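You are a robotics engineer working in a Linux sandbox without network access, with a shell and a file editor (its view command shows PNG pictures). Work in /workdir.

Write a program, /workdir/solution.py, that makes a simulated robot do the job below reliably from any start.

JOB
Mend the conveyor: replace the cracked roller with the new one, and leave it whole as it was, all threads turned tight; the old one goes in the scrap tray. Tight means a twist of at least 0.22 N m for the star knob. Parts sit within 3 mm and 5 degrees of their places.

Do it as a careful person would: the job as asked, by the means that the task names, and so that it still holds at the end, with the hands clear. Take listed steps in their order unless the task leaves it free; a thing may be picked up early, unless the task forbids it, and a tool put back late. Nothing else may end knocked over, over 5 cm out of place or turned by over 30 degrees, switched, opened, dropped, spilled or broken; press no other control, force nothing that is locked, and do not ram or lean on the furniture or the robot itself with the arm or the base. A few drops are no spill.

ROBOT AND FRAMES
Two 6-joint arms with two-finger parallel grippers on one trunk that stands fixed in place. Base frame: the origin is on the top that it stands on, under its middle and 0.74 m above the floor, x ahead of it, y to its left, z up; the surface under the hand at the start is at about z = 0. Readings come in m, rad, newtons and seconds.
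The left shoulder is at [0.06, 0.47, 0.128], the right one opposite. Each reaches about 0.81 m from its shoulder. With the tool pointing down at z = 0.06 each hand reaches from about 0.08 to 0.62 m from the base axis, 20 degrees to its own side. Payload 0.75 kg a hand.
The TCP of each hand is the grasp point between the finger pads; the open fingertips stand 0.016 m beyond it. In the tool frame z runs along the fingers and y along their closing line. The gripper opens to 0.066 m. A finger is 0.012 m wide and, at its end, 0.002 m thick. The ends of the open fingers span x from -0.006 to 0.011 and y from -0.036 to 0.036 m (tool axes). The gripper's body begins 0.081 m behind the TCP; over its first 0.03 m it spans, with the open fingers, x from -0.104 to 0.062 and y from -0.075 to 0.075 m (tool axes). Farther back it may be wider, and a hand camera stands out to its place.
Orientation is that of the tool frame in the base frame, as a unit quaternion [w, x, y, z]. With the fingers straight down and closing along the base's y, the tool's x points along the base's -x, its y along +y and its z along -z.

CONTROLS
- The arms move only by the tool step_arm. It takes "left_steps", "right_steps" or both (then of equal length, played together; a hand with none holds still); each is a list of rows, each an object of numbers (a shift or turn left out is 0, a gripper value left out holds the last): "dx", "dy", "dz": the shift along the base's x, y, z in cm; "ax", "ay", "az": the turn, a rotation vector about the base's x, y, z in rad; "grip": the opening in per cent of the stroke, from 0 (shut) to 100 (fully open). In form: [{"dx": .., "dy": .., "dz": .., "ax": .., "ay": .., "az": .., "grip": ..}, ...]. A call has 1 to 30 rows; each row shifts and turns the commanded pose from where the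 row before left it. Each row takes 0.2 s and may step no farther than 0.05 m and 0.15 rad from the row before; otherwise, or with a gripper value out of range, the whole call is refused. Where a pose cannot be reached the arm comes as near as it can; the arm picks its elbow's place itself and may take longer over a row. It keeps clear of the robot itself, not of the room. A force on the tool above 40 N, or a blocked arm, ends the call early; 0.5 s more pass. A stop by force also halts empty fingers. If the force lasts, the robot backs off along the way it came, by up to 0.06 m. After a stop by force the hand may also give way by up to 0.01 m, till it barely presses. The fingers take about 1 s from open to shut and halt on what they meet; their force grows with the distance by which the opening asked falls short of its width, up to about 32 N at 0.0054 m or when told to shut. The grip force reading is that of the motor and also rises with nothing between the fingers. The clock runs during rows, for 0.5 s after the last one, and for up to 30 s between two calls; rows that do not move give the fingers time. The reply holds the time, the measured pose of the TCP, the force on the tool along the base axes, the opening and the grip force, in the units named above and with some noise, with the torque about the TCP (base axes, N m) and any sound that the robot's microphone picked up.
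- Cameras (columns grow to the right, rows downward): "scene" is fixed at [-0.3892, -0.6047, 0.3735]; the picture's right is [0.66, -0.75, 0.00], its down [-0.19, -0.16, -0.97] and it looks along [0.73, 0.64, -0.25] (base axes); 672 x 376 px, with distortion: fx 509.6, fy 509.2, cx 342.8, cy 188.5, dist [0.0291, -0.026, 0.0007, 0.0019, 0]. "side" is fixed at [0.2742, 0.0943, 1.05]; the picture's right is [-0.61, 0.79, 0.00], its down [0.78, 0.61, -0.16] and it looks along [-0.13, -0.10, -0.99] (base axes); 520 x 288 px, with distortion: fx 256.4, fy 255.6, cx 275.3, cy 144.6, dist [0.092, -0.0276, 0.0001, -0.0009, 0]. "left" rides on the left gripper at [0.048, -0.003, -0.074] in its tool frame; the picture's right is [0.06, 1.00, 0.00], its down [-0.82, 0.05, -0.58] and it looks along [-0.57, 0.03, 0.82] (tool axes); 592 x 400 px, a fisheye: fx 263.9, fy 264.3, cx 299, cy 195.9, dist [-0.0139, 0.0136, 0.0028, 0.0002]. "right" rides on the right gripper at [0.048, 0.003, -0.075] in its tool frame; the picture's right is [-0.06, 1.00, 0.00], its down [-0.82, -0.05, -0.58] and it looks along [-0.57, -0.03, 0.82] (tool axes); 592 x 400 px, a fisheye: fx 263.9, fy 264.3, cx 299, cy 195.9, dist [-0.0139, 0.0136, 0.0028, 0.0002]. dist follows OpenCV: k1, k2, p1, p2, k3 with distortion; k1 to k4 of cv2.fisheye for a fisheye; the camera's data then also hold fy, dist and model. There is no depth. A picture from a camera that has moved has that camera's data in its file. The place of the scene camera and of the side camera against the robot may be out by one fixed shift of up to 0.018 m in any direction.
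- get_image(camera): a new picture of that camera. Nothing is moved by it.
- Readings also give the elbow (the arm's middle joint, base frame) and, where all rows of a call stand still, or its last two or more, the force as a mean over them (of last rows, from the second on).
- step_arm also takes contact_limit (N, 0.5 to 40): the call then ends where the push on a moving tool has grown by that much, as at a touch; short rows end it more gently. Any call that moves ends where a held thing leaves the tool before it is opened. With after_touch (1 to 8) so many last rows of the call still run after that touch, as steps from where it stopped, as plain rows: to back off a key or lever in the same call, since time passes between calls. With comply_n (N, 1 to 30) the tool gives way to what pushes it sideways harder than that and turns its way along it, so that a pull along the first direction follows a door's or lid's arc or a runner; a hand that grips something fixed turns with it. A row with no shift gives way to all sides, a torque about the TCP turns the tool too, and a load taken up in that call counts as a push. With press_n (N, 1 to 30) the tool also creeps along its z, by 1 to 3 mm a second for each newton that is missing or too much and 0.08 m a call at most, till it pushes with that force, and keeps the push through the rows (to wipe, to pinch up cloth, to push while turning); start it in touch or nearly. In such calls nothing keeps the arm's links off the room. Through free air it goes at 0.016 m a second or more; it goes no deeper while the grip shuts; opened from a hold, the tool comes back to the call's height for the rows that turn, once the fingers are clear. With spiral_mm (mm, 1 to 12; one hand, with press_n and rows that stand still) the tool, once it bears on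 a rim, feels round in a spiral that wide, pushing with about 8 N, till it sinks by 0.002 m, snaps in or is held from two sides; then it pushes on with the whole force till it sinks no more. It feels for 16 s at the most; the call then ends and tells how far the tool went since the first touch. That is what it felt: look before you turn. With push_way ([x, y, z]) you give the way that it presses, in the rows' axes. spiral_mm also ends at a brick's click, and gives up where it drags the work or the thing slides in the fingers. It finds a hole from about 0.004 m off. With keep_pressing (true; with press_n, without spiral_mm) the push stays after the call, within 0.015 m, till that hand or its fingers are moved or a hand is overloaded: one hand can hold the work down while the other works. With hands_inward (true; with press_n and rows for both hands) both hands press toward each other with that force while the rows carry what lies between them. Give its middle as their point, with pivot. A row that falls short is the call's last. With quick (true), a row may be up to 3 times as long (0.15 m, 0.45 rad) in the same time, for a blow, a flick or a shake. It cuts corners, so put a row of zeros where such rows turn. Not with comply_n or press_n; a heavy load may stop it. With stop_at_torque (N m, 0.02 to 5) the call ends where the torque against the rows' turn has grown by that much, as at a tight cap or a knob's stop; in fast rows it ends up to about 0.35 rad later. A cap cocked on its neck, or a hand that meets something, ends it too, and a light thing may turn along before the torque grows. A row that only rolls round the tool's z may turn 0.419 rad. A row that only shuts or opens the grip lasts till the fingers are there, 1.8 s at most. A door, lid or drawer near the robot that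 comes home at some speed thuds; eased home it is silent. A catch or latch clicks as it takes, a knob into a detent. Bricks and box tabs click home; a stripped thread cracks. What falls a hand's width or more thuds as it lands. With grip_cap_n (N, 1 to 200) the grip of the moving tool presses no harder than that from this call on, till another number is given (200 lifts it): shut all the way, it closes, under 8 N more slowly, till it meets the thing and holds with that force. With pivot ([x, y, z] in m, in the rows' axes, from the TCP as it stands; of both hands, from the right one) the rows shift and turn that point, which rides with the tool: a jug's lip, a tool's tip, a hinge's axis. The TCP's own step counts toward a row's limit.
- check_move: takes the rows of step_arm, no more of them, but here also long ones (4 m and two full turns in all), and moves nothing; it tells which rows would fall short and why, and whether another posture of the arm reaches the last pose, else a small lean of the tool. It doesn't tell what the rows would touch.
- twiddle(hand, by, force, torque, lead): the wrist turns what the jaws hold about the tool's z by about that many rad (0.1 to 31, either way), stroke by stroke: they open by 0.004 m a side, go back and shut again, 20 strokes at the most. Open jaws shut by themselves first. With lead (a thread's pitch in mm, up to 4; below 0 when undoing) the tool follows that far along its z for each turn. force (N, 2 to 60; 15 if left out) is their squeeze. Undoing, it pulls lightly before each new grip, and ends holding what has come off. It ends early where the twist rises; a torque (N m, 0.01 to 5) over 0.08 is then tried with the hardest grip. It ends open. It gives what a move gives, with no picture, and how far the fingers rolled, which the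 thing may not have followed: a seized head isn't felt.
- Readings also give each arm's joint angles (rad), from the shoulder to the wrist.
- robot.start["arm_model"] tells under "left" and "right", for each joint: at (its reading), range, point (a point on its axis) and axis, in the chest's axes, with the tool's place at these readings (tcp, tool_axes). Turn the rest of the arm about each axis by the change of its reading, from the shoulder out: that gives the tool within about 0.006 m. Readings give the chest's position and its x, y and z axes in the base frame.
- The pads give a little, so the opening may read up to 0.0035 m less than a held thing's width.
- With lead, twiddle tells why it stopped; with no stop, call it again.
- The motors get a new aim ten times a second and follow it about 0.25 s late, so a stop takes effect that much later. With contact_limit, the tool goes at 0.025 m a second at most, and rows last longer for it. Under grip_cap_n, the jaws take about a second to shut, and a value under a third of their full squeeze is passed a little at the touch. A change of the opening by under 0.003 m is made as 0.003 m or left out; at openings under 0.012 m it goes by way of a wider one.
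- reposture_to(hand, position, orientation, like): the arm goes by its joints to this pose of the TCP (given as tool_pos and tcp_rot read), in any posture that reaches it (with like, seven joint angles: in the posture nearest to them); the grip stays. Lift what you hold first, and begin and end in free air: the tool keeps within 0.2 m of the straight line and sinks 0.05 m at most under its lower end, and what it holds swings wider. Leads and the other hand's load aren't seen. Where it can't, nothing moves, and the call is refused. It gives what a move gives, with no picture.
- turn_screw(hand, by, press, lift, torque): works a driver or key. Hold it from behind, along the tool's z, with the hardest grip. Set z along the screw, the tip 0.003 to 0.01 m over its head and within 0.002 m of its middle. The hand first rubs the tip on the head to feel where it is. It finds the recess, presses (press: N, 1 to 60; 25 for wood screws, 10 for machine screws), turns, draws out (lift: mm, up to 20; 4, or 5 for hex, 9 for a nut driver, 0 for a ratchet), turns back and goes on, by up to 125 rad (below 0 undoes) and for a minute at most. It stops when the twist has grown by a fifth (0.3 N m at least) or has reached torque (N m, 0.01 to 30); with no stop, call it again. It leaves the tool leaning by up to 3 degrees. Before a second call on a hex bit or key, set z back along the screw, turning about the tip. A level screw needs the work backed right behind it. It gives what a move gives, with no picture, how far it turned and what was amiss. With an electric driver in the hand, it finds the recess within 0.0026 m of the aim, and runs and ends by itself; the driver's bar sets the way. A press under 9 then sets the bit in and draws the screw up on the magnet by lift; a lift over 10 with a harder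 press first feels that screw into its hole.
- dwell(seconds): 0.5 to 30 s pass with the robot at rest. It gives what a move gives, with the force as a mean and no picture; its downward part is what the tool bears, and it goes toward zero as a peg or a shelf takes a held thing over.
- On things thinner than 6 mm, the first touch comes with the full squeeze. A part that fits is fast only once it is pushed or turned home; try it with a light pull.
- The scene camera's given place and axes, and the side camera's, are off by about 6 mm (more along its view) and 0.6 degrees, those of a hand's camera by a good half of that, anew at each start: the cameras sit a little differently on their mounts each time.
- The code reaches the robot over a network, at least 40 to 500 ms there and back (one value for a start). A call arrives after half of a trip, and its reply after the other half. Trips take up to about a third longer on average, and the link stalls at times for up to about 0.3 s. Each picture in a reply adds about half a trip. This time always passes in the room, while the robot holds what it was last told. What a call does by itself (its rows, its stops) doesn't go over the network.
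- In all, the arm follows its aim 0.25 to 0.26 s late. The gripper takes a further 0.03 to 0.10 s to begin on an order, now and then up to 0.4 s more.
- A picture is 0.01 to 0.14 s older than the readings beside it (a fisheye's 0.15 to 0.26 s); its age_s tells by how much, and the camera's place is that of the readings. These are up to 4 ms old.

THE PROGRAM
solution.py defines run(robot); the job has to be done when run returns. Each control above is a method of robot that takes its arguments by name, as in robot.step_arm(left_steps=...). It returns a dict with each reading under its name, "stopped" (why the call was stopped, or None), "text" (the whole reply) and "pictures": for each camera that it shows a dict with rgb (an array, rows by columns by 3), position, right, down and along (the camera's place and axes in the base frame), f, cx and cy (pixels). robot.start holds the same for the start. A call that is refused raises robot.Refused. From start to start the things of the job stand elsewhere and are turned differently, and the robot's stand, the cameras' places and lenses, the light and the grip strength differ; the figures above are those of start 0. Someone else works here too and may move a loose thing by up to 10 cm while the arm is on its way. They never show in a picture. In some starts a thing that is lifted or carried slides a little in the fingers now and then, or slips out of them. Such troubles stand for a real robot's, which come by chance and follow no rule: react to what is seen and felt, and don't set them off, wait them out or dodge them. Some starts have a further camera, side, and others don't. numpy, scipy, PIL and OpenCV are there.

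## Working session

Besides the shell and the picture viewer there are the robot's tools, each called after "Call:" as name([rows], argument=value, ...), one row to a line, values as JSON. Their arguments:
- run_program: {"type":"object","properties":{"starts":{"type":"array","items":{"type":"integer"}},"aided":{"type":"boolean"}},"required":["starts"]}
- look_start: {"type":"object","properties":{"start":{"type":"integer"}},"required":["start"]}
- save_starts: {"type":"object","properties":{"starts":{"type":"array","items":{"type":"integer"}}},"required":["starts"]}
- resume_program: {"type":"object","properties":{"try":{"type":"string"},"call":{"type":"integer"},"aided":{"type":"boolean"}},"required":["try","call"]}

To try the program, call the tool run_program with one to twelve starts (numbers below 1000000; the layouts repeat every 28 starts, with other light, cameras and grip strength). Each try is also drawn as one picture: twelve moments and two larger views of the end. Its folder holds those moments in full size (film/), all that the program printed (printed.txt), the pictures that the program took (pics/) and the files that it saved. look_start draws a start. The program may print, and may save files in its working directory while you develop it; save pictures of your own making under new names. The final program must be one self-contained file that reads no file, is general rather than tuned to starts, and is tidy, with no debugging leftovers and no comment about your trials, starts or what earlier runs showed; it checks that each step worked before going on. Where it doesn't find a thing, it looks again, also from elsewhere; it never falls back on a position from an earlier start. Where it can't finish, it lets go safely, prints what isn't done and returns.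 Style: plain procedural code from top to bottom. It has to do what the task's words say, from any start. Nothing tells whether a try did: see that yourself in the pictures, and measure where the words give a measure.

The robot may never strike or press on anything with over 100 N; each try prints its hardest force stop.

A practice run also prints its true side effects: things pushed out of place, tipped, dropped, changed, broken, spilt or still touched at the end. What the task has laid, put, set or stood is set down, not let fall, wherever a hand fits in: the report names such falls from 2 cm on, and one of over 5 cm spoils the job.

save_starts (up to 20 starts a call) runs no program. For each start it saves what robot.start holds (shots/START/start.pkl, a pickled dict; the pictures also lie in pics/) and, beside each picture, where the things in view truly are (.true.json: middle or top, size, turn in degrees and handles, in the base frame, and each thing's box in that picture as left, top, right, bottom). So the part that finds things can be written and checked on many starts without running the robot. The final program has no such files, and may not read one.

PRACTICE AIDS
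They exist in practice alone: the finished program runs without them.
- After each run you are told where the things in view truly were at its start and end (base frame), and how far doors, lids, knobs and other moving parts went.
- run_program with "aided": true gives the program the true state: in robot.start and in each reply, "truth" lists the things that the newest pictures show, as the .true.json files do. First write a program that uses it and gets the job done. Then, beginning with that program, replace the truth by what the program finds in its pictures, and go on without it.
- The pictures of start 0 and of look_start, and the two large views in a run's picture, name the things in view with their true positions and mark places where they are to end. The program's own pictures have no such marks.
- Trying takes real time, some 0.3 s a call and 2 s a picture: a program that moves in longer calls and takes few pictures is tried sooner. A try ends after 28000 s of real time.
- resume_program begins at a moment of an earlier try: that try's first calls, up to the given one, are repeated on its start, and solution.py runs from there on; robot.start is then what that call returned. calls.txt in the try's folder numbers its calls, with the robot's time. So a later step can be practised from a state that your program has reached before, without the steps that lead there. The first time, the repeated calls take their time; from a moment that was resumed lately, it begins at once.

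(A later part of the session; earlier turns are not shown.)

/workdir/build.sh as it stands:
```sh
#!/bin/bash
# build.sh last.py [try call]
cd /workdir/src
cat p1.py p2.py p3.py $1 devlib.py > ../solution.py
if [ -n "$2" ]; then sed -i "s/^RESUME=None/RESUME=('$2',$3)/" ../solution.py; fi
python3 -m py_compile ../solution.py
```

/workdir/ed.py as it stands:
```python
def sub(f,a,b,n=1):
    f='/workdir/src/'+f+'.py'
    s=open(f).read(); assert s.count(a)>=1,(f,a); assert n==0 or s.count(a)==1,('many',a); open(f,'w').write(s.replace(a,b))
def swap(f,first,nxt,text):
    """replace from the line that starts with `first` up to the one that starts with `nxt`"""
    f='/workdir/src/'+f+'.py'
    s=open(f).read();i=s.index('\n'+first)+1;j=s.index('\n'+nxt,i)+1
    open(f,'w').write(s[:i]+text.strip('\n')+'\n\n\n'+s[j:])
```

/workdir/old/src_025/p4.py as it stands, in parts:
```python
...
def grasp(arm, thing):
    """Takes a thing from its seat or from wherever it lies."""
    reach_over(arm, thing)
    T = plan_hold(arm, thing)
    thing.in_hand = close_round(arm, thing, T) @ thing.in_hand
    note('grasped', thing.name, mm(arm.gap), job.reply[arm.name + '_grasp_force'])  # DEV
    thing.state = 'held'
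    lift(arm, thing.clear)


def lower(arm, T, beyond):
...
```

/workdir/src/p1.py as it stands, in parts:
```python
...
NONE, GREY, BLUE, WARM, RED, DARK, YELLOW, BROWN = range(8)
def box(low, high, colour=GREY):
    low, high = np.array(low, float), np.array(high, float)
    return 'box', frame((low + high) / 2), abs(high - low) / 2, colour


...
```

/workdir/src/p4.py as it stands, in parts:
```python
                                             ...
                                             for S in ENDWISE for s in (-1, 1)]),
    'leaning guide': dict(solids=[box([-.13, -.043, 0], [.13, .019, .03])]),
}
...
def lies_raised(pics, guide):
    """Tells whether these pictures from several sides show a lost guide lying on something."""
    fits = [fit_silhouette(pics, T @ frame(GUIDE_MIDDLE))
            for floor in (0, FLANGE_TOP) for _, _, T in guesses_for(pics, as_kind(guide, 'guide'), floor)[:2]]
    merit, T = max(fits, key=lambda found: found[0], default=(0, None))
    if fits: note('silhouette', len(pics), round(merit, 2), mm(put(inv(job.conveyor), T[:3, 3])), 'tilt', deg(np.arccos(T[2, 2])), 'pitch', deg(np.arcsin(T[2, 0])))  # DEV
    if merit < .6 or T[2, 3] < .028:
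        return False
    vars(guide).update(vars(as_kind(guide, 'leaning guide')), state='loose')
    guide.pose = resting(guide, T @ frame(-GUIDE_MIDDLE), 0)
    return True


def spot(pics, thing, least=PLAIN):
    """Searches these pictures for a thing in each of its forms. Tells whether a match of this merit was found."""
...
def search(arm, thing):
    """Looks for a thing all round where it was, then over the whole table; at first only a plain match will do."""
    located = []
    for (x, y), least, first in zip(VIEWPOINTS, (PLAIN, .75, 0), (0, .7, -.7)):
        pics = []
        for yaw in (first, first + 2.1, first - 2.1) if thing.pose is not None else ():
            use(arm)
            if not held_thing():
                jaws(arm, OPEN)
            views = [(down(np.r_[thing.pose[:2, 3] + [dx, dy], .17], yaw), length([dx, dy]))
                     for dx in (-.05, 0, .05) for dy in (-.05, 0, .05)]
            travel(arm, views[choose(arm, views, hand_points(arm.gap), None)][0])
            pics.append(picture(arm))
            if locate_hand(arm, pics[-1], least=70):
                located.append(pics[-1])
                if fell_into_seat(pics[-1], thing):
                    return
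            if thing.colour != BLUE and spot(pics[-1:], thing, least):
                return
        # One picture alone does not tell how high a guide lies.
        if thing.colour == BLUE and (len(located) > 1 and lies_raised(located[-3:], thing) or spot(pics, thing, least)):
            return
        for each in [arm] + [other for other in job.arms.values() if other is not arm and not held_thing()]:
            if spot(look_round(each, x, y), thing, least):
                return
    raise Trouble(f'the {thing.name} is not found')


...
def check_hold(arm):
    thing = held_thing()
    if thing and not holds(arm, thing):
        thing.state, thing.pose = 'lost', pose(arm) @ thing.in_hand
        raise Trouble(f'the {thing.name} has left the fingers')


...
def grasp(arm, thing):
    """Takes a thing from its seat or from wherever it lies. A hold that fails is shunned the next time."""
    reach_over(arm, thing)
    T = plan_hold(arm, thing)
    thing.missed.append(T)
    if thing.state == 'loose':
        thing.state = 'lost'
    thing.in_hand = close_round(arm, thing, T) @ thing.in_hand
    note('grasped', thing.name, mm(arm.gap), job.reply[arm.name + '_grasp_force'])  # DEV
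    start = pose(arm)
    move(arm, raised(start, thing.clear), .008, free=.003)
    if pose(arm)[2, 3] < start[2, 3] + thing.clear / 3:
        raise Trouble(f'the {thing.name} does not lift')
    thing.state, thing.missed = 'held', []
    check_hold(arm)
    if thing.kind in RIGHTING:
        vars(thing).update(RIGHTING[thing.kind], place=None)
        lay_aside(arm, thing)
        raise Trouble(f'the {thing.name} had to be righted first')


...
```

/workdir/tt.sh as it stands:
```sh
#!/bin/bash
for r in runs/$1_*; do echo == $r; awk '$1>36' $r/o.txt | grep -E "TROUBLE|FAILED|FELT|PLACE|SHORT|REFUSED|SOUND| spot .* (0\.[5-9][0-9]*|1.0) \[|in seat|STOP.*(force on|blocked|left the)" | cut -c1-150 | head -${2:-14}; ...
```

View /workdir/v/m.png

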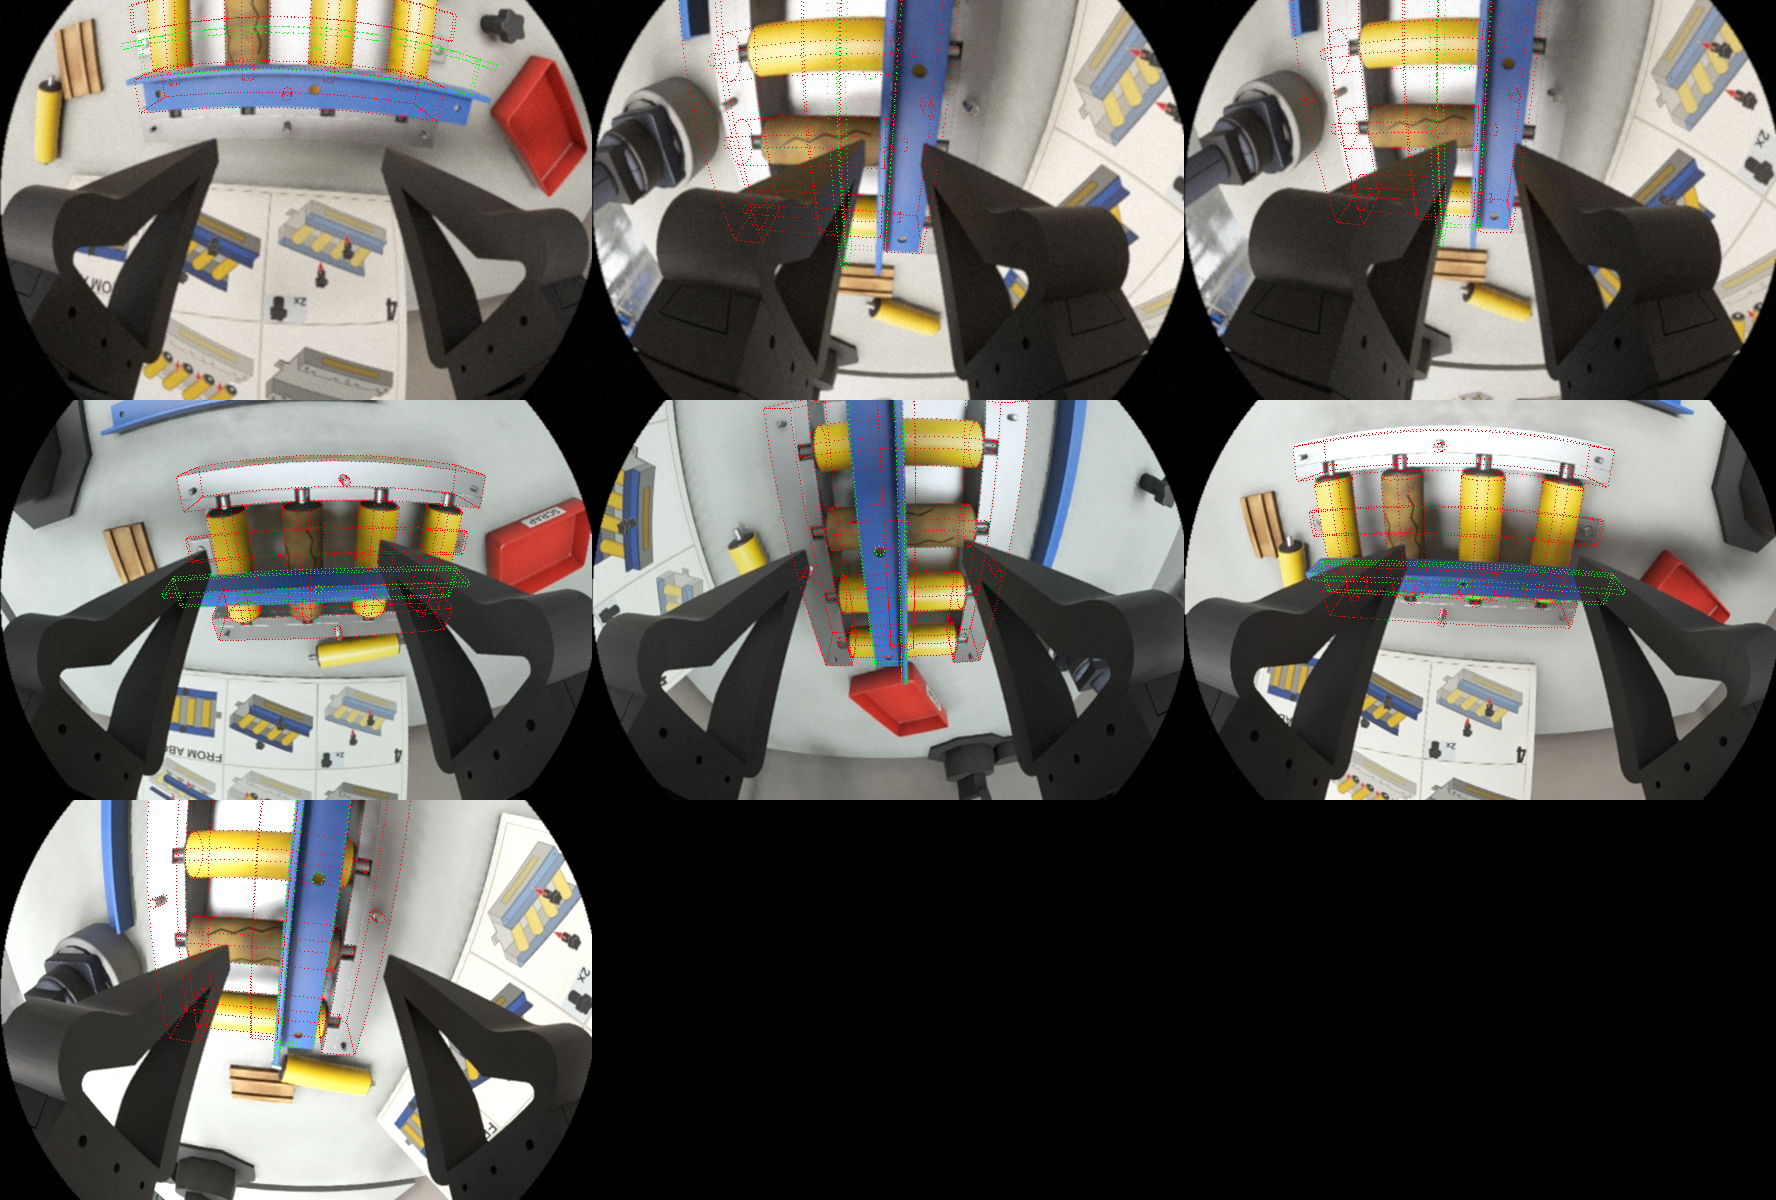

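```bash
cd /workdir && cat > e4.py <<'EOF'
from ed import *
sub('p4',"    'leaning guide': dict(solids=[box([-.13, -.043, 0], [.13, .019, .03])]),",
"    'leaning guide': dict(solids=[box([-.13, y, 0], [.13, y + .021, .03]) for y in (-.044, -.023, -.002)]),")
sub('p4',"    if merit < .6 or T[2, 3] < .028:\n","    if merit < .6 or T[2, 3] + .125 * abs(T[2, 0]) < .036:\n")
sub('p4','''        # One picture alone does not tell how high a guide lies.
        if thing.colour == BLUE and (len(located) > 1 and lies_raised(located[-3:], thing) or spot(pics, thing, least)):
''','''        # One picture does not tell how high a guide lies; those that the conveyor has not placed tell it roughly.
        several = located[-3:] if len(located) > 1 else pics if thing.missed else []
        if thing.colour == BLUE and (lies_raised(several, thing) or spot(pics, thing, least)):
''')
sub('p4','''    thing.state, thing.missed = 'held', []
    check_hold(arm)
''','''    thing.state = 'held'
    check_hold(arm)
    thing.missed = []
''')
EOF
python3 e4.py && ./build.sh p4.py && awk 'length>120 && !/# DEV/' src/p[1-4].py; cp -r src old/src_044
```

```text
(no output)
```

Call:
run_program(starts=[192,193,194,195,196,197,198,199,200,201,202,203])

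```text
start 192: the program ran to its end; ended at 805 s after 475 calls; force stops 0; side effects: none; picture: runs/044_start192/film.png
truly, at the start (base frame, m): yellow roller middle [0.33, 0.17, 0.046], turned -90.0 degrees; yellow roller middle [0.33, 0.11, 0.046], turned -90.0 degrees; new roller middle [0.164, -0.122, 0.016], turned 92.0 degrees; yellow roller middle [0.33, -0.01, 0.046], turned -90.0 degrees; side guide middle [0.4, 0.08, 0.063], turned -90.0 degrees; side guide middle [0.26, 0.08, 0.063], turned 90.0 degrees; star knob middle [0.402, 0.079, 0.075], turned -90.0 degrees; star knob middle [0.258, 0.079, 0.075], turned -90.0 degrees; cracked roller middle [0.33, 0.05, 0.046], turned -90.0 degrees; scrap top [0.377, 0.334, 0.004], turned -107.0 degrees; scrap tray middle [0.377, 0.334, 0.018], turned -107.0 degrees; leaflet middle [0.636, 0.076, 0.133], turned -86.0 degrees
truly, at the end (base frame, m): yellow roller middle [0.33, 0.17, 0.046], turned -90.0 degrees; yellow roller middle [0.33, 0.11, 0.046], turned -90.0 degrees; new roller middle [0.331, 0.05, 0.045], turned 90.0 degrees; yellow roller middle [0.33, -0.01, 0.046], turned -90.0 degrees; side guide middle [0.4, 0.08, 0.063], turned -90.0 degrees; side guide middle [0.26, 0.08, 0.063], turned 90.0 degrees; star knob middle [0.403, 0.081, 0.075], turned 60.0 degrees; star knob middle [0.259, 0.08, 0.075], turned -15.0 degrees; cracked roller middle [0.376, 0.336, 0.02], turned -17.0 degrees; scrap top [0.377, 0.334, 0.004], turned -107.0 degrees; scrap tray middle [0.377, 0.334, 0.018], turned -107.0 degrees
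The conveyor is mended.
real 1057 cpu 46 pics 47

start 193: the program ran to its end; ended at 911 s after 510 calls; force stops 0; side effects: none; picture: runs/044_start193/film.png
truly, at the start (base frame, m): yellow roller middle [0.33, 0.07, 0.046], turned -90.0 degrees; yellow roller middle [0.33, 0.01, 0.046], turned -90.0 degrees; new roller middle [0.119, -0.168, 0.016], turned 13.0 degrees; yellow roller middle [0.33, -0.11, 0.046], turned -90.0 degrees; side guide middle [0.4, -0.02, 0.063], turned -90.0 degrees; side guide middle [0.26, -0.02, 0.063], turned 90.0 degrees; star knob middle [0.402, -0.021, 0.075], turned -90.0 degrees; star knob middle [0.258, -0.021, 0.075], turned -90.0 degrees; cracked roller middle [0.33, -0.05, 0.046], turned -90.0 degrees; scrap top [0.288, 0.217, 0.004], turned -64.0 degrees; scrap tray middle [0.288, 0.217, 0.018], turned -64.0 degrees; leaflet middle [0.559, -0.131, 0.133], turned -96.0 degrees
truly, at the end (base frame, m): yellow roller middle [0.33, 0.07, 0.046], turned -90.0 degrees; yellow roller middle [0.33, 0.01, 0.046], turned -90.0 degrees; new roller middle [0.33, -0.05, 0.045], turned 90.0 degrees; yellow roller middle [0.33, -0.11, 0.046], turned -90.0 degrees; side guide middle [0.4, -0.019, 0.063], turned -90.0 degrees; side guide middle [0.26, -0.019, 0.063], turned 90.0 degrees; star knob middle [0.403, -0.02, 0.075], turned -11.0 degrees; star knob middle [0.258, -0.021, 0.075], turned -99.0 degrees; cracked roller middle [0.291, 0.222, 0.02], turned -154.0 degrees; scrap top [0.288, 0.217, 0.004], turned -64.0 degrees; scrap tray middle [0.288, 0.217, 0.018], turned -64.0 degrees; leaflet middle [0.559, -0.131, 0.133], turned -96.0 degrees
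The conveyor is mended.
real 1149 cpu 41 pics 45

start 194: the program ran to its end; ended at 922 s after 498 calls; force stops 0; side effects: none; picture: runs/044_start194/film.png
truly, at the start (base frame, m): yellow roller middle [0.33, 0.17, 0.046], turned -90.0 degrees; yellow roller middle [0.33, 0.11, 0.046], turned -90.0 degrees; new roller middle [0.387, -0.23, 0.016], turned 39.0 degrees; yellow roller middle [0.33, -0.01, 0.046], turned -90.0 degrees; side guide middle [0.4, 0.08, 0.063], turned -90.0 degrees; side guide middle [0.26, 0.08, 0.063], turned 90.0 degrees; star knob middle [0.402, 0.079, 0.075], turned -90.0 degrees; star knob middle [0.258, 0.079, 0.075], turned -90.0 degrees; cracked roller middle [0.33, 0.05, 0.046], turned -90.0 degrees; scrap top [0.388, 0.409, 0.004], turned -120.0 degrees; leaflet middle [0.566, -0.07, 0.133], turned -88.0 degrees; scrap tray middle [0.388, 0.409, 0.018], turned -120.0 degrees
truly, at the end (base frame, m): yellow roller middle [0.33, 0.17, 0.046], turned -90.0 degrees; yellow roller middle [0.33, 0.11, 0.046], turned -90.0 degrees; new roller middle [0.33, 0.05, 0.045], turned 90.0 degrees; yellow roller middle [0.33, -0.01, 0.046], turned -90.0 degrees; side guide middle [0.4, 0.081, 0.063], turned -90.0 degrees; side guide middle [0.26, 0.08, 0.063], turned 90.0 degrees; star knob middle [0.403, 0.081, 0.075], turned 46.0 degrees; star knob middle [0.257, 0.081, 0.075], turned 130.0 degrees; cracked roller middle [0.387, 0.407, 0.02], turned -30.0 degrees; scrap top [0.388, 0.409, 0.004], turned -120.0 degrees; scrap tray middle [0.388, 0.409, 0.018], turned -120.0 degrees; leaflet middle [0.566, -0.07, 0.133], turned -88.0 degrees
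The conveyor is mended.
real 1139 cpu 45 pics 47

start 195: the program ran to its end; ended at 934 s after 495 calls; force stops 0; side effects: none; picture: runs/044_start195/film.png
truly, at the start (base frame, m): yellow roller middle [0.23, -0.03, 0.046], turned -90.0 degrees; yellow roller middle [0.23, -0.09, 0.046], turned -90.0 degrees; new roller middle [0.078, -0.142, 0.016], turned -6.0 degrees; yellow roller middle [0.23, -0.21, 0.046], turned -90.0 degrees; side guide middle [0.3, -0.12, 0.063], turned -90.0 degrees; side guide middle [0.16, -0.12, 0.063], turned 90.0 degrees; star knob middle [0.302, -0.121, 0.075], turned -90.0 degrees; star knob middle [0.158, -0.121, 0.075], turned -90.0 degrees; cracked roller middle [0.23, -0.15, 0.046], turned -90.0 degrees; scrap top [0.417, 0.15, 0.004], turned -102.0 degrees; leaflet middle [0.471, -0.184, 0.133], turned -94.0 degrees; scrap tray middle [0.417, 0.15, 0.018], turned -102.0 degrees
truly, at the end (base frame, m): yellow roller middle [0.23, -0.03, 0.046], turned -90.0 degrees; yellow roller middle [0.23, -0.09, 0.046], turned -90.0 degrees; new roller middle [0.23, -0.15, 0.045], turned -90.0 degrees; yellow roller middle [0.23, -0.21, 0.046], turned -90.0 degrees; side guide middle [0.3, -0.12, 0.063], turned -90.0 degrees; side guide middle [0.16, -0.12, 0.063], turned 90.0 degrees; star knob middle [0.303, -0.12, 0.075], turned -11.0 degrees; star knob middle [0.159, -0.12, 0.075], turned -11.0 degrees; cracked roller middle [0.424, 0.156, 0.02], turned 169.0 degrees; scrap top [0.417, 0.15, 0.004], turned -102.0 degrees; leaflet middle [0.471, -0.184, 0.133], turned -94.0 degrees; scrap tray middle [0.417, 0.15, 0.018], turned -102.0 degrees
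The conveyor is mended.
real 1205 cpu 52 pics 47

start 196: the program ran to its end; ended at 849 s after 475 calls; force stops 0; side effects: none; picture: runs/044_start196/film.png
truly, at the start (base frame, m): yellow roller middle [0.23, 0.07, 0.046], turned -90.0 degrees; yellow roller middle [0.23, 0.01, 0.046], turned -90.0 degrees; new roller middle [0.205, -0.339, 0.016], turned -60.0 degrees; yellow roller middle [0.23, -0.11, 0.046], turned -90.0 degrees; side guide middle [0.3, -0.02, 0.063], turned -90.0 degrees; side guide middle [0.16, -0.02, 0.063], turned 90.0 degrees; star knob middle [0.302, -0.021, 0.075], turned -90.0 degrees; star knob middle [0.158, -0.021, 0.075], turned -90.0 degrees; cracked roller middle [0.23, -0.05, 0.046], turned -90.0 degrees; scrap top [0.36, 0.293, 0.004], turned -60.0 degrees; leaflet middle [0.523, -0.06, 0.133], turned -90.0 degrees; scrap tray middle [0.36, 0.293, 0.018], turned -60.0 degrees
truly, at the end (base frame, m): yellow roller middle [0.23, 0.07, 0.046], turned -90.0 degrees; yellow roller middle [0.23, 0.01, 0.046], turned -90.0 degrees; new roller middle [0.23, -0.05, 0.045], turned -90.0 degrees; yellow roller middle [0.23, -0.11, 0.046], turned -90.0 degrees; side guide middle [0.3, -0.02, 0.063], turned -90.0 degrees; side guide middle [0.16, -0.02, 0.063], turned 90.0 degrees; star knob middle [0.302, -0.021, 0.075], turned -83.0 degrees; star knob middle [0.159, -0.02, 0.075], turned -10.0 degrees; cracked roller middle [0.363, 0.295, 0.02], turned 30.0 degrees; scrap top [0.36, 0.293, 0.004], turned -60.0 degrees; scrap tray middle [0.36, 0.293, 0.018], turned -60.0 degrees; leaflet middle [0.523, -0.06, 0.133], turned -90.0 degrees
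The conveyor is mended.
real 1068 cpu 41 pics 44

start 197: the program ran to its end; ended at 824 s after 463 calls; force stops 0; side effects: none; picture: runs/044_start197/film.png
truly, at the start (base frame, m): yellow roller middle [0.28, -0.03, 0.046], turned -90.0 degrees; yellow roller middle [0.28, -0.09, 0.046], turned -90.0 degrees; new roller middle [0.416, -0.327, 0.016], turned -156.0 degrees; yellow roller middle [0.28, -0.21, 0.046], turned -90.0 degrees; side guide middle [0.35, -0.12, 0.063], turned -90.0 degrees; side guide middle [0.21, -0.12, 0.063], turned 90.0 degrees; star knob middle [0.352, -0.121, 0.075], turned -90.0 degrees; star knob middle [0.208, -0.121, 0.075], turned -90.0 degrees; cracked roller middle [0.28, -0.15, 0.046], turned -90.0 degrees; scrap top [0.237, 0.168, 0.004], turned -59.0 degrees; leaflet middle [0.601, -0.091, 0.133], turned -90.0 degrees; scrap tray middle [0.237, 0.168, 0.018], turned -59.0 degrees
truly, at the end (base frame, m): yellow roller middle [0.28, -0.03, 0.046], turned -90.0 degrees; yellow roller middle [0.28, -0.09, 0.045], turned -90.0 degrees; new roller middle [0.28, -0.15, 0.046], turned -90.0 degrees; yellow roller middle [0.28, -0.21, 0.046], turned -90.0 degrees; side guide middle [0.35, -0.119, 0.063], turned -90.0 degrees; side guide middle [0.21, -0.119, 0.063], turned 90.0 degrees; star knob middle [0.353, -0.12, 0.075], turned -13.0 degrees; star knob middle [0.209, -0.119, 0.075], turned 59.0 degrees; cracked roller middle [0.242, 0.165, 0.02], turned -149.0 degrees; scrap top [0.237, 0.168, 0.004], turned -59.0 degrees; scrap tray middle [0.237, 0.168, 0.018], turned -59.0 degrees; leaflet middle [0.601, -0.091, 0.133], turned -90.0 degrees
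The conveyor is mended.
real 1068 cpu 49 pics 47

start 198: the program ran to its end; ended at 917 s after 469 calls; force stops 0; side effects: none; picture: runs/044_start198/film.png
truly, at the start (base frame, m): yellow roller middle [0.23, -0.03, 0.046], turned -90.0 degrees; yellow roller middle [0.23, -0.09, 0.046], turned -90.0 degrees; new roller middle [0.373, -0.086, 0.016], turned -171.0 degrees; yellow roller middle [0.23, -0.21, 0.046], turned -90.0 degrees; side guide middle [0.3, -0.12, 0.063], turned -90.0 degrees; side guide middle [0.16, -0.12, 0.063], turned 90.0 degrees; star knob middle [0.302, -0.121, 0.075], turned -90.0 degrees; star knob middle [0.158, -0.121, 0.075], turned -90.0 degrees; cracked roller middle [0.23, -0.15, 0.046], turned -90.0 degrees; scrap top [0.228, 0.159, 0.004], turned -67.0 degrees; scrap tray middle [0.228, 0.159, 0.018], turned -67.0 degrees; leaflet middle [0.535, -0.214, 0.133], turned -96.0 degrees
truly, at the end (base frame, m): yellow roller middle [0.23, -0.03, 0.046], turned -90.0 degrees; yellow roller middle [0.23, -0.09, 0.045], turned -90.0 degrees; new roller middle [0.23, -0.15, 0.045], turned -90.0 degrees; yellow roller middle [0.23, -0.21, 0.046], turned -90.0 degrees; side guide middle [0.3, -0.12, 0.063], turned -90.0 degrees; side guide middle [0.161, -0.12, 0.063], turned 90.0 degrees; star knob middle [0.303, -0.12, 0.075], turned -14.0 degrees; star knob middle [0.159, -0.12, 0.075], turned -11.0 degrees; cracked roller middle [0.226, 0.159, 0.02], turned -156.0 degrees; scrap top [0.228, 0.159, 0.004], turned -67.0 degrees; leaflet middle [0.535, -0.214, 0.133], turned -96.0 degrees; scrap tray middle [0.228, 0.159, 0.018], turned -67.0 degrees
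The conveyor is mended.
real 1178 cpu 40 pics 44

start 199: the program ran to its end; ended at 914 s after 453 calls; force stops 0; side effects: none; picture: runs/044_start199/film.png
truly, at the start (base frame, m): yellow roller middle [0.18, 0.02, 0.046], turned -90.0 degrees; yellow roller middle [0.18, -0.04, 0.046], turned -90.0 degrees; new roller middle [0.041, -0.256, 0.016], turned -71.0 degrees; yellow roller middle [0.18, -0.16, 0.046], turned -90.0 degrees; side guide middle [0.25, -0.07, 0.063], turned -90.0 degrees; side guide middle [0.11, -0.07, 0.063], turned 90.0 degrees; star knob middle [0.252, -0.071, 0.075], turned -90.0 degrees; star knob middle [0.108, -0.071, 0.075], turned -90.0 degrees; cracked roller middle [0.18, -0.1, 0.046], turned -90.0 degrees; scrap top [0.24, 0.195, 0.004], turned -70.0 degrees; leaflet middle [0.444, -0.15, 0.133], turned -104.0 degrees; scrap tray middle [0.24, 0.195, 0.018], turned -70.0 degrees
truly, at the end (base frame, m): yellow roller middle [0.18, 0.02, 0.046], turned -90.0 degrees; yellow roller middle [0.18, -0.04, 0.046], turned -90.0 degrees; new roller middle [0.18, -0.1, 0.046], turned -90.0 degrees; yellow roller middle [0.18, -0.16, 0.046], turned -90.0 degrees; side guide middle [0.25, -0.07, 0.063], turned -90.0 degrees; side guide middle [0.11, -0.07, 0.063], turned 90.0 degrees; star knob middle [0.253, -0.069, 0.075], turned 58.0 degrees; star knob middle [0.109, -0.07, 0.075], turned -13.0 degrees; cracked roller middle [0.24, 0.191, 0.02], turned -160.0 degrees; scrap top [0.24, 0.195, 0.004], turned -70.0 degrees; leaflet middle [0.444, -0.15, 0.133], turned -104.0 degrees; scrap tray middle [0.24, 0.195, 0.018], turned -70.0 degrees
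The conveyor is mended.
real 1137 cpu 47 pics 44

start 200: the program ran to its end; ended at 915 s after 492 calls; force stops 0; side effects: none; picture: runs/044_start200/film.png
truly, at the start (base frame, m): yellow roller middle [0.18, 0.07, 0.046], turned -90.0 degrees; yellow roller middle [0.18, 0.01, 0.046], turned -90.0 degrees; new roller middle [0.055, -0.194, 0.016], turned 137.0 degrees; yellow roller middle [0.18, -0.11, 0.046], turned -90.0 degrees; side guide middle [0.25, -0.02, 0.063], turned -90.0 degrees; side guide middle [0.11, -0.02, 0.063], turned 90.0 degrees; star knob middle [0.252, -0.021, 0.075], turned -90.0 degrees; star knob middle [0.108, -0.021, 0.075], turned -90.0 degrees; cracked roller middle [0.18, -0.05, 0.046], turned -90.0 degrees; scrap top [0.246, 0.254, 0.004], turned -97.0 degrees; leaflet middle [0.467, -0.084, 0.133], turned -93.0 degrees; scrap tray middle [0.246, 0.254, 0.018], turned -97.0 degrees
truly, at the end (base frame, m): yellow roller middle [0.18, 0.07, 0.046], turned -90.0 degrees; yellow roller middle [0.18, 0.01, 0.046], turned -90.0 degrees; new roller middle [0.18, -0.05, 0.045], turned 90.0 degrees; yellow roller middle [0.18, -0.11, 0.046], turned -90.0 degrees; side guide middle [0.25, -0.02, 0.063], turned -90.0 degrees; side guide middle [0.11, -0.02, 0.063], turned 90.0 degrees; star knob middle [0.253, -0.02, 0.075], turned -12.0 degrees; star knob middle [0.109, -0.019, 0.075], turned 59.0 degrees; cracked roller middle [0.251, 0.25, 0.02], turned 173.0 degrees; scrap top [0.246, 0.253, 0.004], turned -97.0 degrees; scrap tray middle [0.246, 0.253, 0.018], turned -97.0 degrees; leaflet middle [0.467, -0.084, 0.133], turned -93.0 degrees
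The conveyor is mended.
real 1163 cpu 48 pics 44

start 201: the program ran to its end; ended at 775 s after 479 calls; force stops 0; side effects: none; picture: runs/044_start201/film.png
truly, at the start (base frame, m): yellow roller middle [0.18, -0.03, 0.046], turned -90.0 degrees; yellow roller middle [0.18, -0.09, 0.046], turned -90.0 degrees; new roller middle [0.201, -0.29, 0.016], turned -90.0 degrees; yellow roller middle [0.18, -0.21, 0.046], turned -90.0 degrees; side guide middle [0.25, -0.12, 0.063], turned -90.0 degrees; side guide middle [0.11, -0.12, 0.063], turned 90.0 degrees; star knob middle [0.252, -0.121, 0.075], turned -90.0 degrees; star knob middle [0.108, -0.121, 0.075], turned -90.0 degrees; cracked roller middle [0.18, -0.15, 0.046], turned -90.0 degrees; scrap top [0.242, 0.165, 0.004], turned -100.0 degrees; leaflet middle [0.43, -0.23, 0.133], turned -91.0 degrees; scrap tray middle [0.242, 0.165, 0.018], turned -100.0 degrees
truly, at the end (base frame, m): yellow roller middle [0.18, -0.03, 0.046], turned -90.0 degrees; yellow roller middle [0.18, -0.09, 0.046], turned -90.0 degrees; new roller middle [0.18, -0.15, 0.046], turned -90.0 degrees; yellow roller middle [0.18, -0.21, 0.046], turned -90.0 degrees; side guide middle [0.25, -0.119, 0.063], turned -90.0 degrees; side guide middle [0.11, -0.12, 0.063], turned 90.0 degrees; star knob middle [0.253, -0.121, 0.075], turned -66.0 degrees; star knob middle [0.109, -0.12, 0.075], turned -13.0 degrees; cracked roller middle [0.238, 0.166, 0.02], turned 170.0 degrees; scrap top [0.242, 0.165, 0.004], turned -100.0 degrees; leaflet middle [0.43, -0.23, 0.133], turned -91.0 degrees; scrap tray middle [0.242, 0.165, 0.018], turned -100.0 degrees
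The conveyor is mended.
real 1037 cpu 42 pics 46

start 202: the program ran to its end; ended at 805 s after 470 calls; force stops 0; side effects: none; picture: runs/044_start202/film.png
truly, at the start (base frame, m): yellow roller middle [0.18, 0.12, 0.046], turned -90.0 degrees; yellow roller middle [0.18, 0.06, 0.046], turned -90.0 degrees; new roller middle [0.242, -0.268, 0.016], turned 58.0 degrees; yellow roller middle [0.18, -0.06, 0.046], turned -90.0 degrees; side guide middle [0.25, 0.03, 0.063], turned -90.0 degrees; side guide middle [0.11, 0.03, 0.063], turned 90.0 degrees; star knob middle [0.252, 0.029, 0.075], turned -90.0 degrees; star knob middle [0.108, 0.029, 0.075], turned -90.0 degrees; cracked roller middle [0.18, 0.0, 0.046], turned -90.0 degrees; scrap top [0.235, 0.351, 0.004], turned -121.0 degrees; leaflet middle [0.43, -0.06, 0.133], turned -93.0 degrees; scrap tray middle [0.235, 0.351, 0.018], turned -121.0 degrees
truly, at the end (base frame, m): yellow roller middle [0.18, 0.12, 0.046], turned -90.0 degrees; yellow roller middle [0.18, 0.06, 0.046], turned -90.0 degrees; new roller middle [0.18, 0.0, 0.045], turned 90.0 degrees; yellow roller middle [0.18, -0.06, 0.046], turned -90.0 degrees; side guide middle [0.25, 0.03, 0.063], turned -90.0 degrees; side guide middle [0.11, 0.03, 0.063], turned 90.0 degrees; star knob middle [0.251, 0.031, 0.075], turned 128.0 degrees; star knob middle [0.109, 0.03, 0.075], turned 8.0 degrees; cracked roller middle [0.234, 0.352, 0.02], turned -31.0 degrees; scrap top [0.236, 0.351, 0.004], turned -121.0 degrees; scrap tray middle [0.236, 0.351, 0.018], turned -121.0 degrees; leaflet middle [0.43, -0.06, 0.133], turned -93.0 degrees
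The conveyor is mended.
real 1096 cpu 45 pics 44

start 203: the program ran to its end; ended at 810 s after 449 calls; force stops 0; side effects: none; picture: runs/044_start203/film.png
truly, at the start (base frame, m): yellow roller middle [0.18, 0.17, 0.046], turned -90.0 degrees; yellow roller middle [0.18, 0.11, 0.046], turned -90.0 degrees; new roller middle [0.253, -0.111, 0.016], turned 78.0 degrees; yellow roller middle [0.18, -0.01, 0.046], turned -90.0 degrees; side guide middle [0.25, 0.08, 0.063], turned -90.0 degrees; side guide middle [0.11, 0.08, 0.063], turned 90.0 degrees; star knob middle [0.252, 0.079, 0.075], turned -90.0 degrees; star knob middle [0.108, 0.079, 0.075], turned -90.0 degrees; cracked roller middle [0.18, 0.05, 0.046], turned -90.0 degrees; scrap top [0.267, 0.385, 0.004], turned -113.0 degrees; scrap tray middle [0.267, 0.385, 0.018], turned -113.0 degrees; leaflet middle [0.46, -0.017, 0.133], turned -94.0 degrees
truly, at the end (base frame, m): yellow roller middle [0.18, 0.17, 0.046], turned -90.0 degrees; yellow roller middle [0.18, 0.11, 0.046], turned -90.0 degrees; new roller middle [0.18, 0.05, 0.045], turned 90.0 degrees; yellow roller middle [0.18, -0.01, 0.046], turned -90.0 degrees; side guide middle [0.25, 0.08, 0.063], turned -90.0 degrees; side guide middle [0.11, 0.08, 0.063], turned 90.0 degrees; star knob middle [0.251, 0.081, 0.075], turned 130.0 degrees; star knob middle [0.108, 0.081, 0.075], turned 96.0 degrees; cracked roller middle [0.269, 0.384, 0.02], turned -23.0 degrees; scrap top [0.267, 0.385, 0.004], turned -113.0 degrees; scrap tray middle [0.267, 0.385, 0.018], turned -113.0 degrees; leaflet middle [0.46, -0.017, 0.133], turned -94.0 degrees
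The conveyor is mended.
real 1056 cpu 45 pics 44
```

```bash
cd /workdir; ./tt.sh 044 8; for r in runs/044_*; do echo $r; grep -E "=====|turned" $r/o.txt | awk '/put_on/{p=1} p' | awk '{for(i=1;i<=NF;i++) if($i=="twist") printf "%s ", $(i+1)} /=====/{printf "\n   "}'; echo; done; python3 - <<'EOF'
import pickle
d=pickle.load(open('/workdir/runs/043_start12/rec.pkl','rb'))
print([t for t in d['start']['truth'] if 'knob' in t['name']])
EOF
```

```text
== runs/044_start192
403 659.3 spot near knob upturned knob 0 0.67 0.32 merit 0.61 [115.4, -30.0, 7.2] 30.9
403 659.3 spot near knob fallen knob 0 0.62 0.26 merit 0.57 [103.4, -34.4, 0.3] -178.4
== runs/044_start193
283 508.6 home FELT far guide -1.1 [1.0, -0.6, -1.0]
363 626.2 TROUBLE the fingers do not get round the far knob
459 801.2 home FELT near knob -0.1 [-0.3, -0.7, -0.1]
== runs/044_start194
414 751.9 TROUBLE the near knob is not in the fingers
421 764.0 spot near knob upturned knob 0 0.53 0.63 merit 0.9 [215.3, -106.4, -0.4] 56.1
== runs/044_start195
224 454.2 spot new roller roller 0 0.33 0.35 merit 0.5 [91.5, -149.0, 14.7] 87.5
224 454.2 spot new roller roller 0 0.29 0.51 merit 0.64 [89.8, -188.1, 14.6] 87.5
350 644.6 locate FAILED 114 0.3
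== runs/044_start196
== runs/044_start197
389 670.2 STOP stopped in row 5 (right hand): the held thing left the tool; the commanded pose is now the measured one [ 0.2  1.3 -0.5] 0.0
390 671.1 TROUBLE the near knob has left the fingers
396 680.0 spot near knob upturned knob 0 0.21 0.53 merit 0.63 [44.1, -180.9, 0.6] 26.4
396 680.0 spot near knob knob 0 0.18 0.92 merit 0.98 [43.4, -180.7, 5.4] 24.3
396 680.0 spot near knob hanging knob 0.023 0.03 0.5 merit 0.51 [280.3, -125.9, 25.7] 52.4
== runs/044_start198
== runs/044_start199
== runs/044_start200
== runs/044_start201
134 262.9 TROUBLE the near guide has left the fingers
135 263.2 STOP stopped in row 1 (right hand): the held thing left the tool; the commanded pose is now the measured one [-0.1  1.2 -2.7] -0.04
141 271.6 in seat? near guide 0.99 [-2.8, 0.5, 0.3] [-0.1, 1.2, 0.2]
== runs/044_start202
419 701.0 home FELT near knob 0.5 [-0.4, 0.5, 0.5]
== runs/044_start203
308 527.7 home FELT near guide -1.7 [-0.2, 0.8, -1.7]
runs/044_start192

   0.03 0.02 0.01 0.06 0.03 0.05 0.05 0.32 0.44 0.4 
   0.01 -0.0 0.01 0.04 0.02 0.06 -0.03 0.38 0.44 
runs/044_start193

   0.04 
   0.06 0.03 0.03 0.04 0.02 0.04 -0.0 0.19 0.24 0.24 0.32 0.42 0.41 
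   0.06 0.05 0.05 0.06 0.02 0.03 0.03 -0.02 0.25 0.3 0.37 0.35 
runs/044_start194

   0.02 0.04 0.05 0.03 0.03 0.05 -0.03 0.33 0.35 0.37 
   
   0.03 0.06 0.07 -0.03 0.01 0.06 0.07 0.41 0.41 
runs/044_start195

   0.04 0.04 0.06 0.06 0.03 0.03 0.01 0.04 0.23 0.29 0.32 0.35 0.41 
   0.02 0.06 0.03 0.05 0.06 0.04 0.05 0.09 0.21 0.29 0.35 0.32 0.41 0.39 
runs/044_start196

   0.09 0.05 0.03 0.04 0.03 0.02 0.03 0.05 0.22 0.27 0.33 0.37 0.34 
   0.03 0.06 0.05 0.03 0.01 0.03 0.06 0.03 0.19 0.24 0.27 0.35 0.34 
runs/044_start197

   0.04 0.02 0.03 0.04 0.01 0.03 0.05 -0.0 0.2 0.26 0.28 0.35 0.37 
   
   0.07 0.01 0.05 0.06 0.07 0.06 0.03 0.04 0.28 0.31 0.37 0.38 
runs/044_start198

   0.06 0.05 0.05 0.06 0.03 0.05 0.03 0.02 0.23 0.24 0.29 0.32 0.42 0.41 
   0.09 -0.01 0.06 0.01 0.04 0.04 0.04 -0.02 0.28 0.33 0.38 0.38 
runs/044_start199

   0.01 0.05 0.07 0.05 -0.02 0.07 0.03 0.02 0.2 0.2 0.3 0.32 0.35 0.39 
   0.06 0.04 0.04 0.0 0.01 0.07 0.03 0.06 0.28 0.34 0.44 0.44 
runs/044_start200

   0.06 0.02 0.01 0.03 0.03 0.07 0.02 0.11 0.27 0.29 0.34 0.35 
   0.05 0.08 0.05 0.07 0.03 0.07 0.04 0.0 0.27 0.29 0.36 0.34 0.39 0.42 
runs/044_start201

   0.02 0.06 0.05 0.02 0.03 0.08 0.03 0.02 0.22 0.36 0.27 0.33 0.39 0.36 
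   0.16 0.02 0.02 -0.01 0.06 0.06 0.07 -0.03 0.24 0.33 0.35 0.31 0.37 0.43 
runs/044_start202

   -0.02 -0.01 0.03 0.02 0.03 0.03 0.01 0.37 0.45 
   0.04 0.04 0.05 0.04 0.04 0.04 0.08 0.0 0.23 0.27 0.35 0.33 0.36 0.43 
runs/044_start203

   0.03 0.06 0.05 0.02 0.03 -0.0 -0.0 0.34 0.39 
   0.04 0.01 0.07 0.03 0.01 0.02 0.03 -0.05 0.25 0.3 0.36 0.35 
[{'name': 'star knob', 'centre': [0.402, -0.121, 0.075], 'size': [0.032, 0.032, 0.042], 'yaw': -90.0, 'tilt': 0, 'foot_top_z': [0.054, 0.096]}, {'name': 'star knob', 'centre': [0.258, -0.121, 0.075], 'size': [0.032, 0.032, 0.042], 'yaw': -90.0, 'tilt': 0, 'foot_top_z': [0.054, 0.096]}]
```

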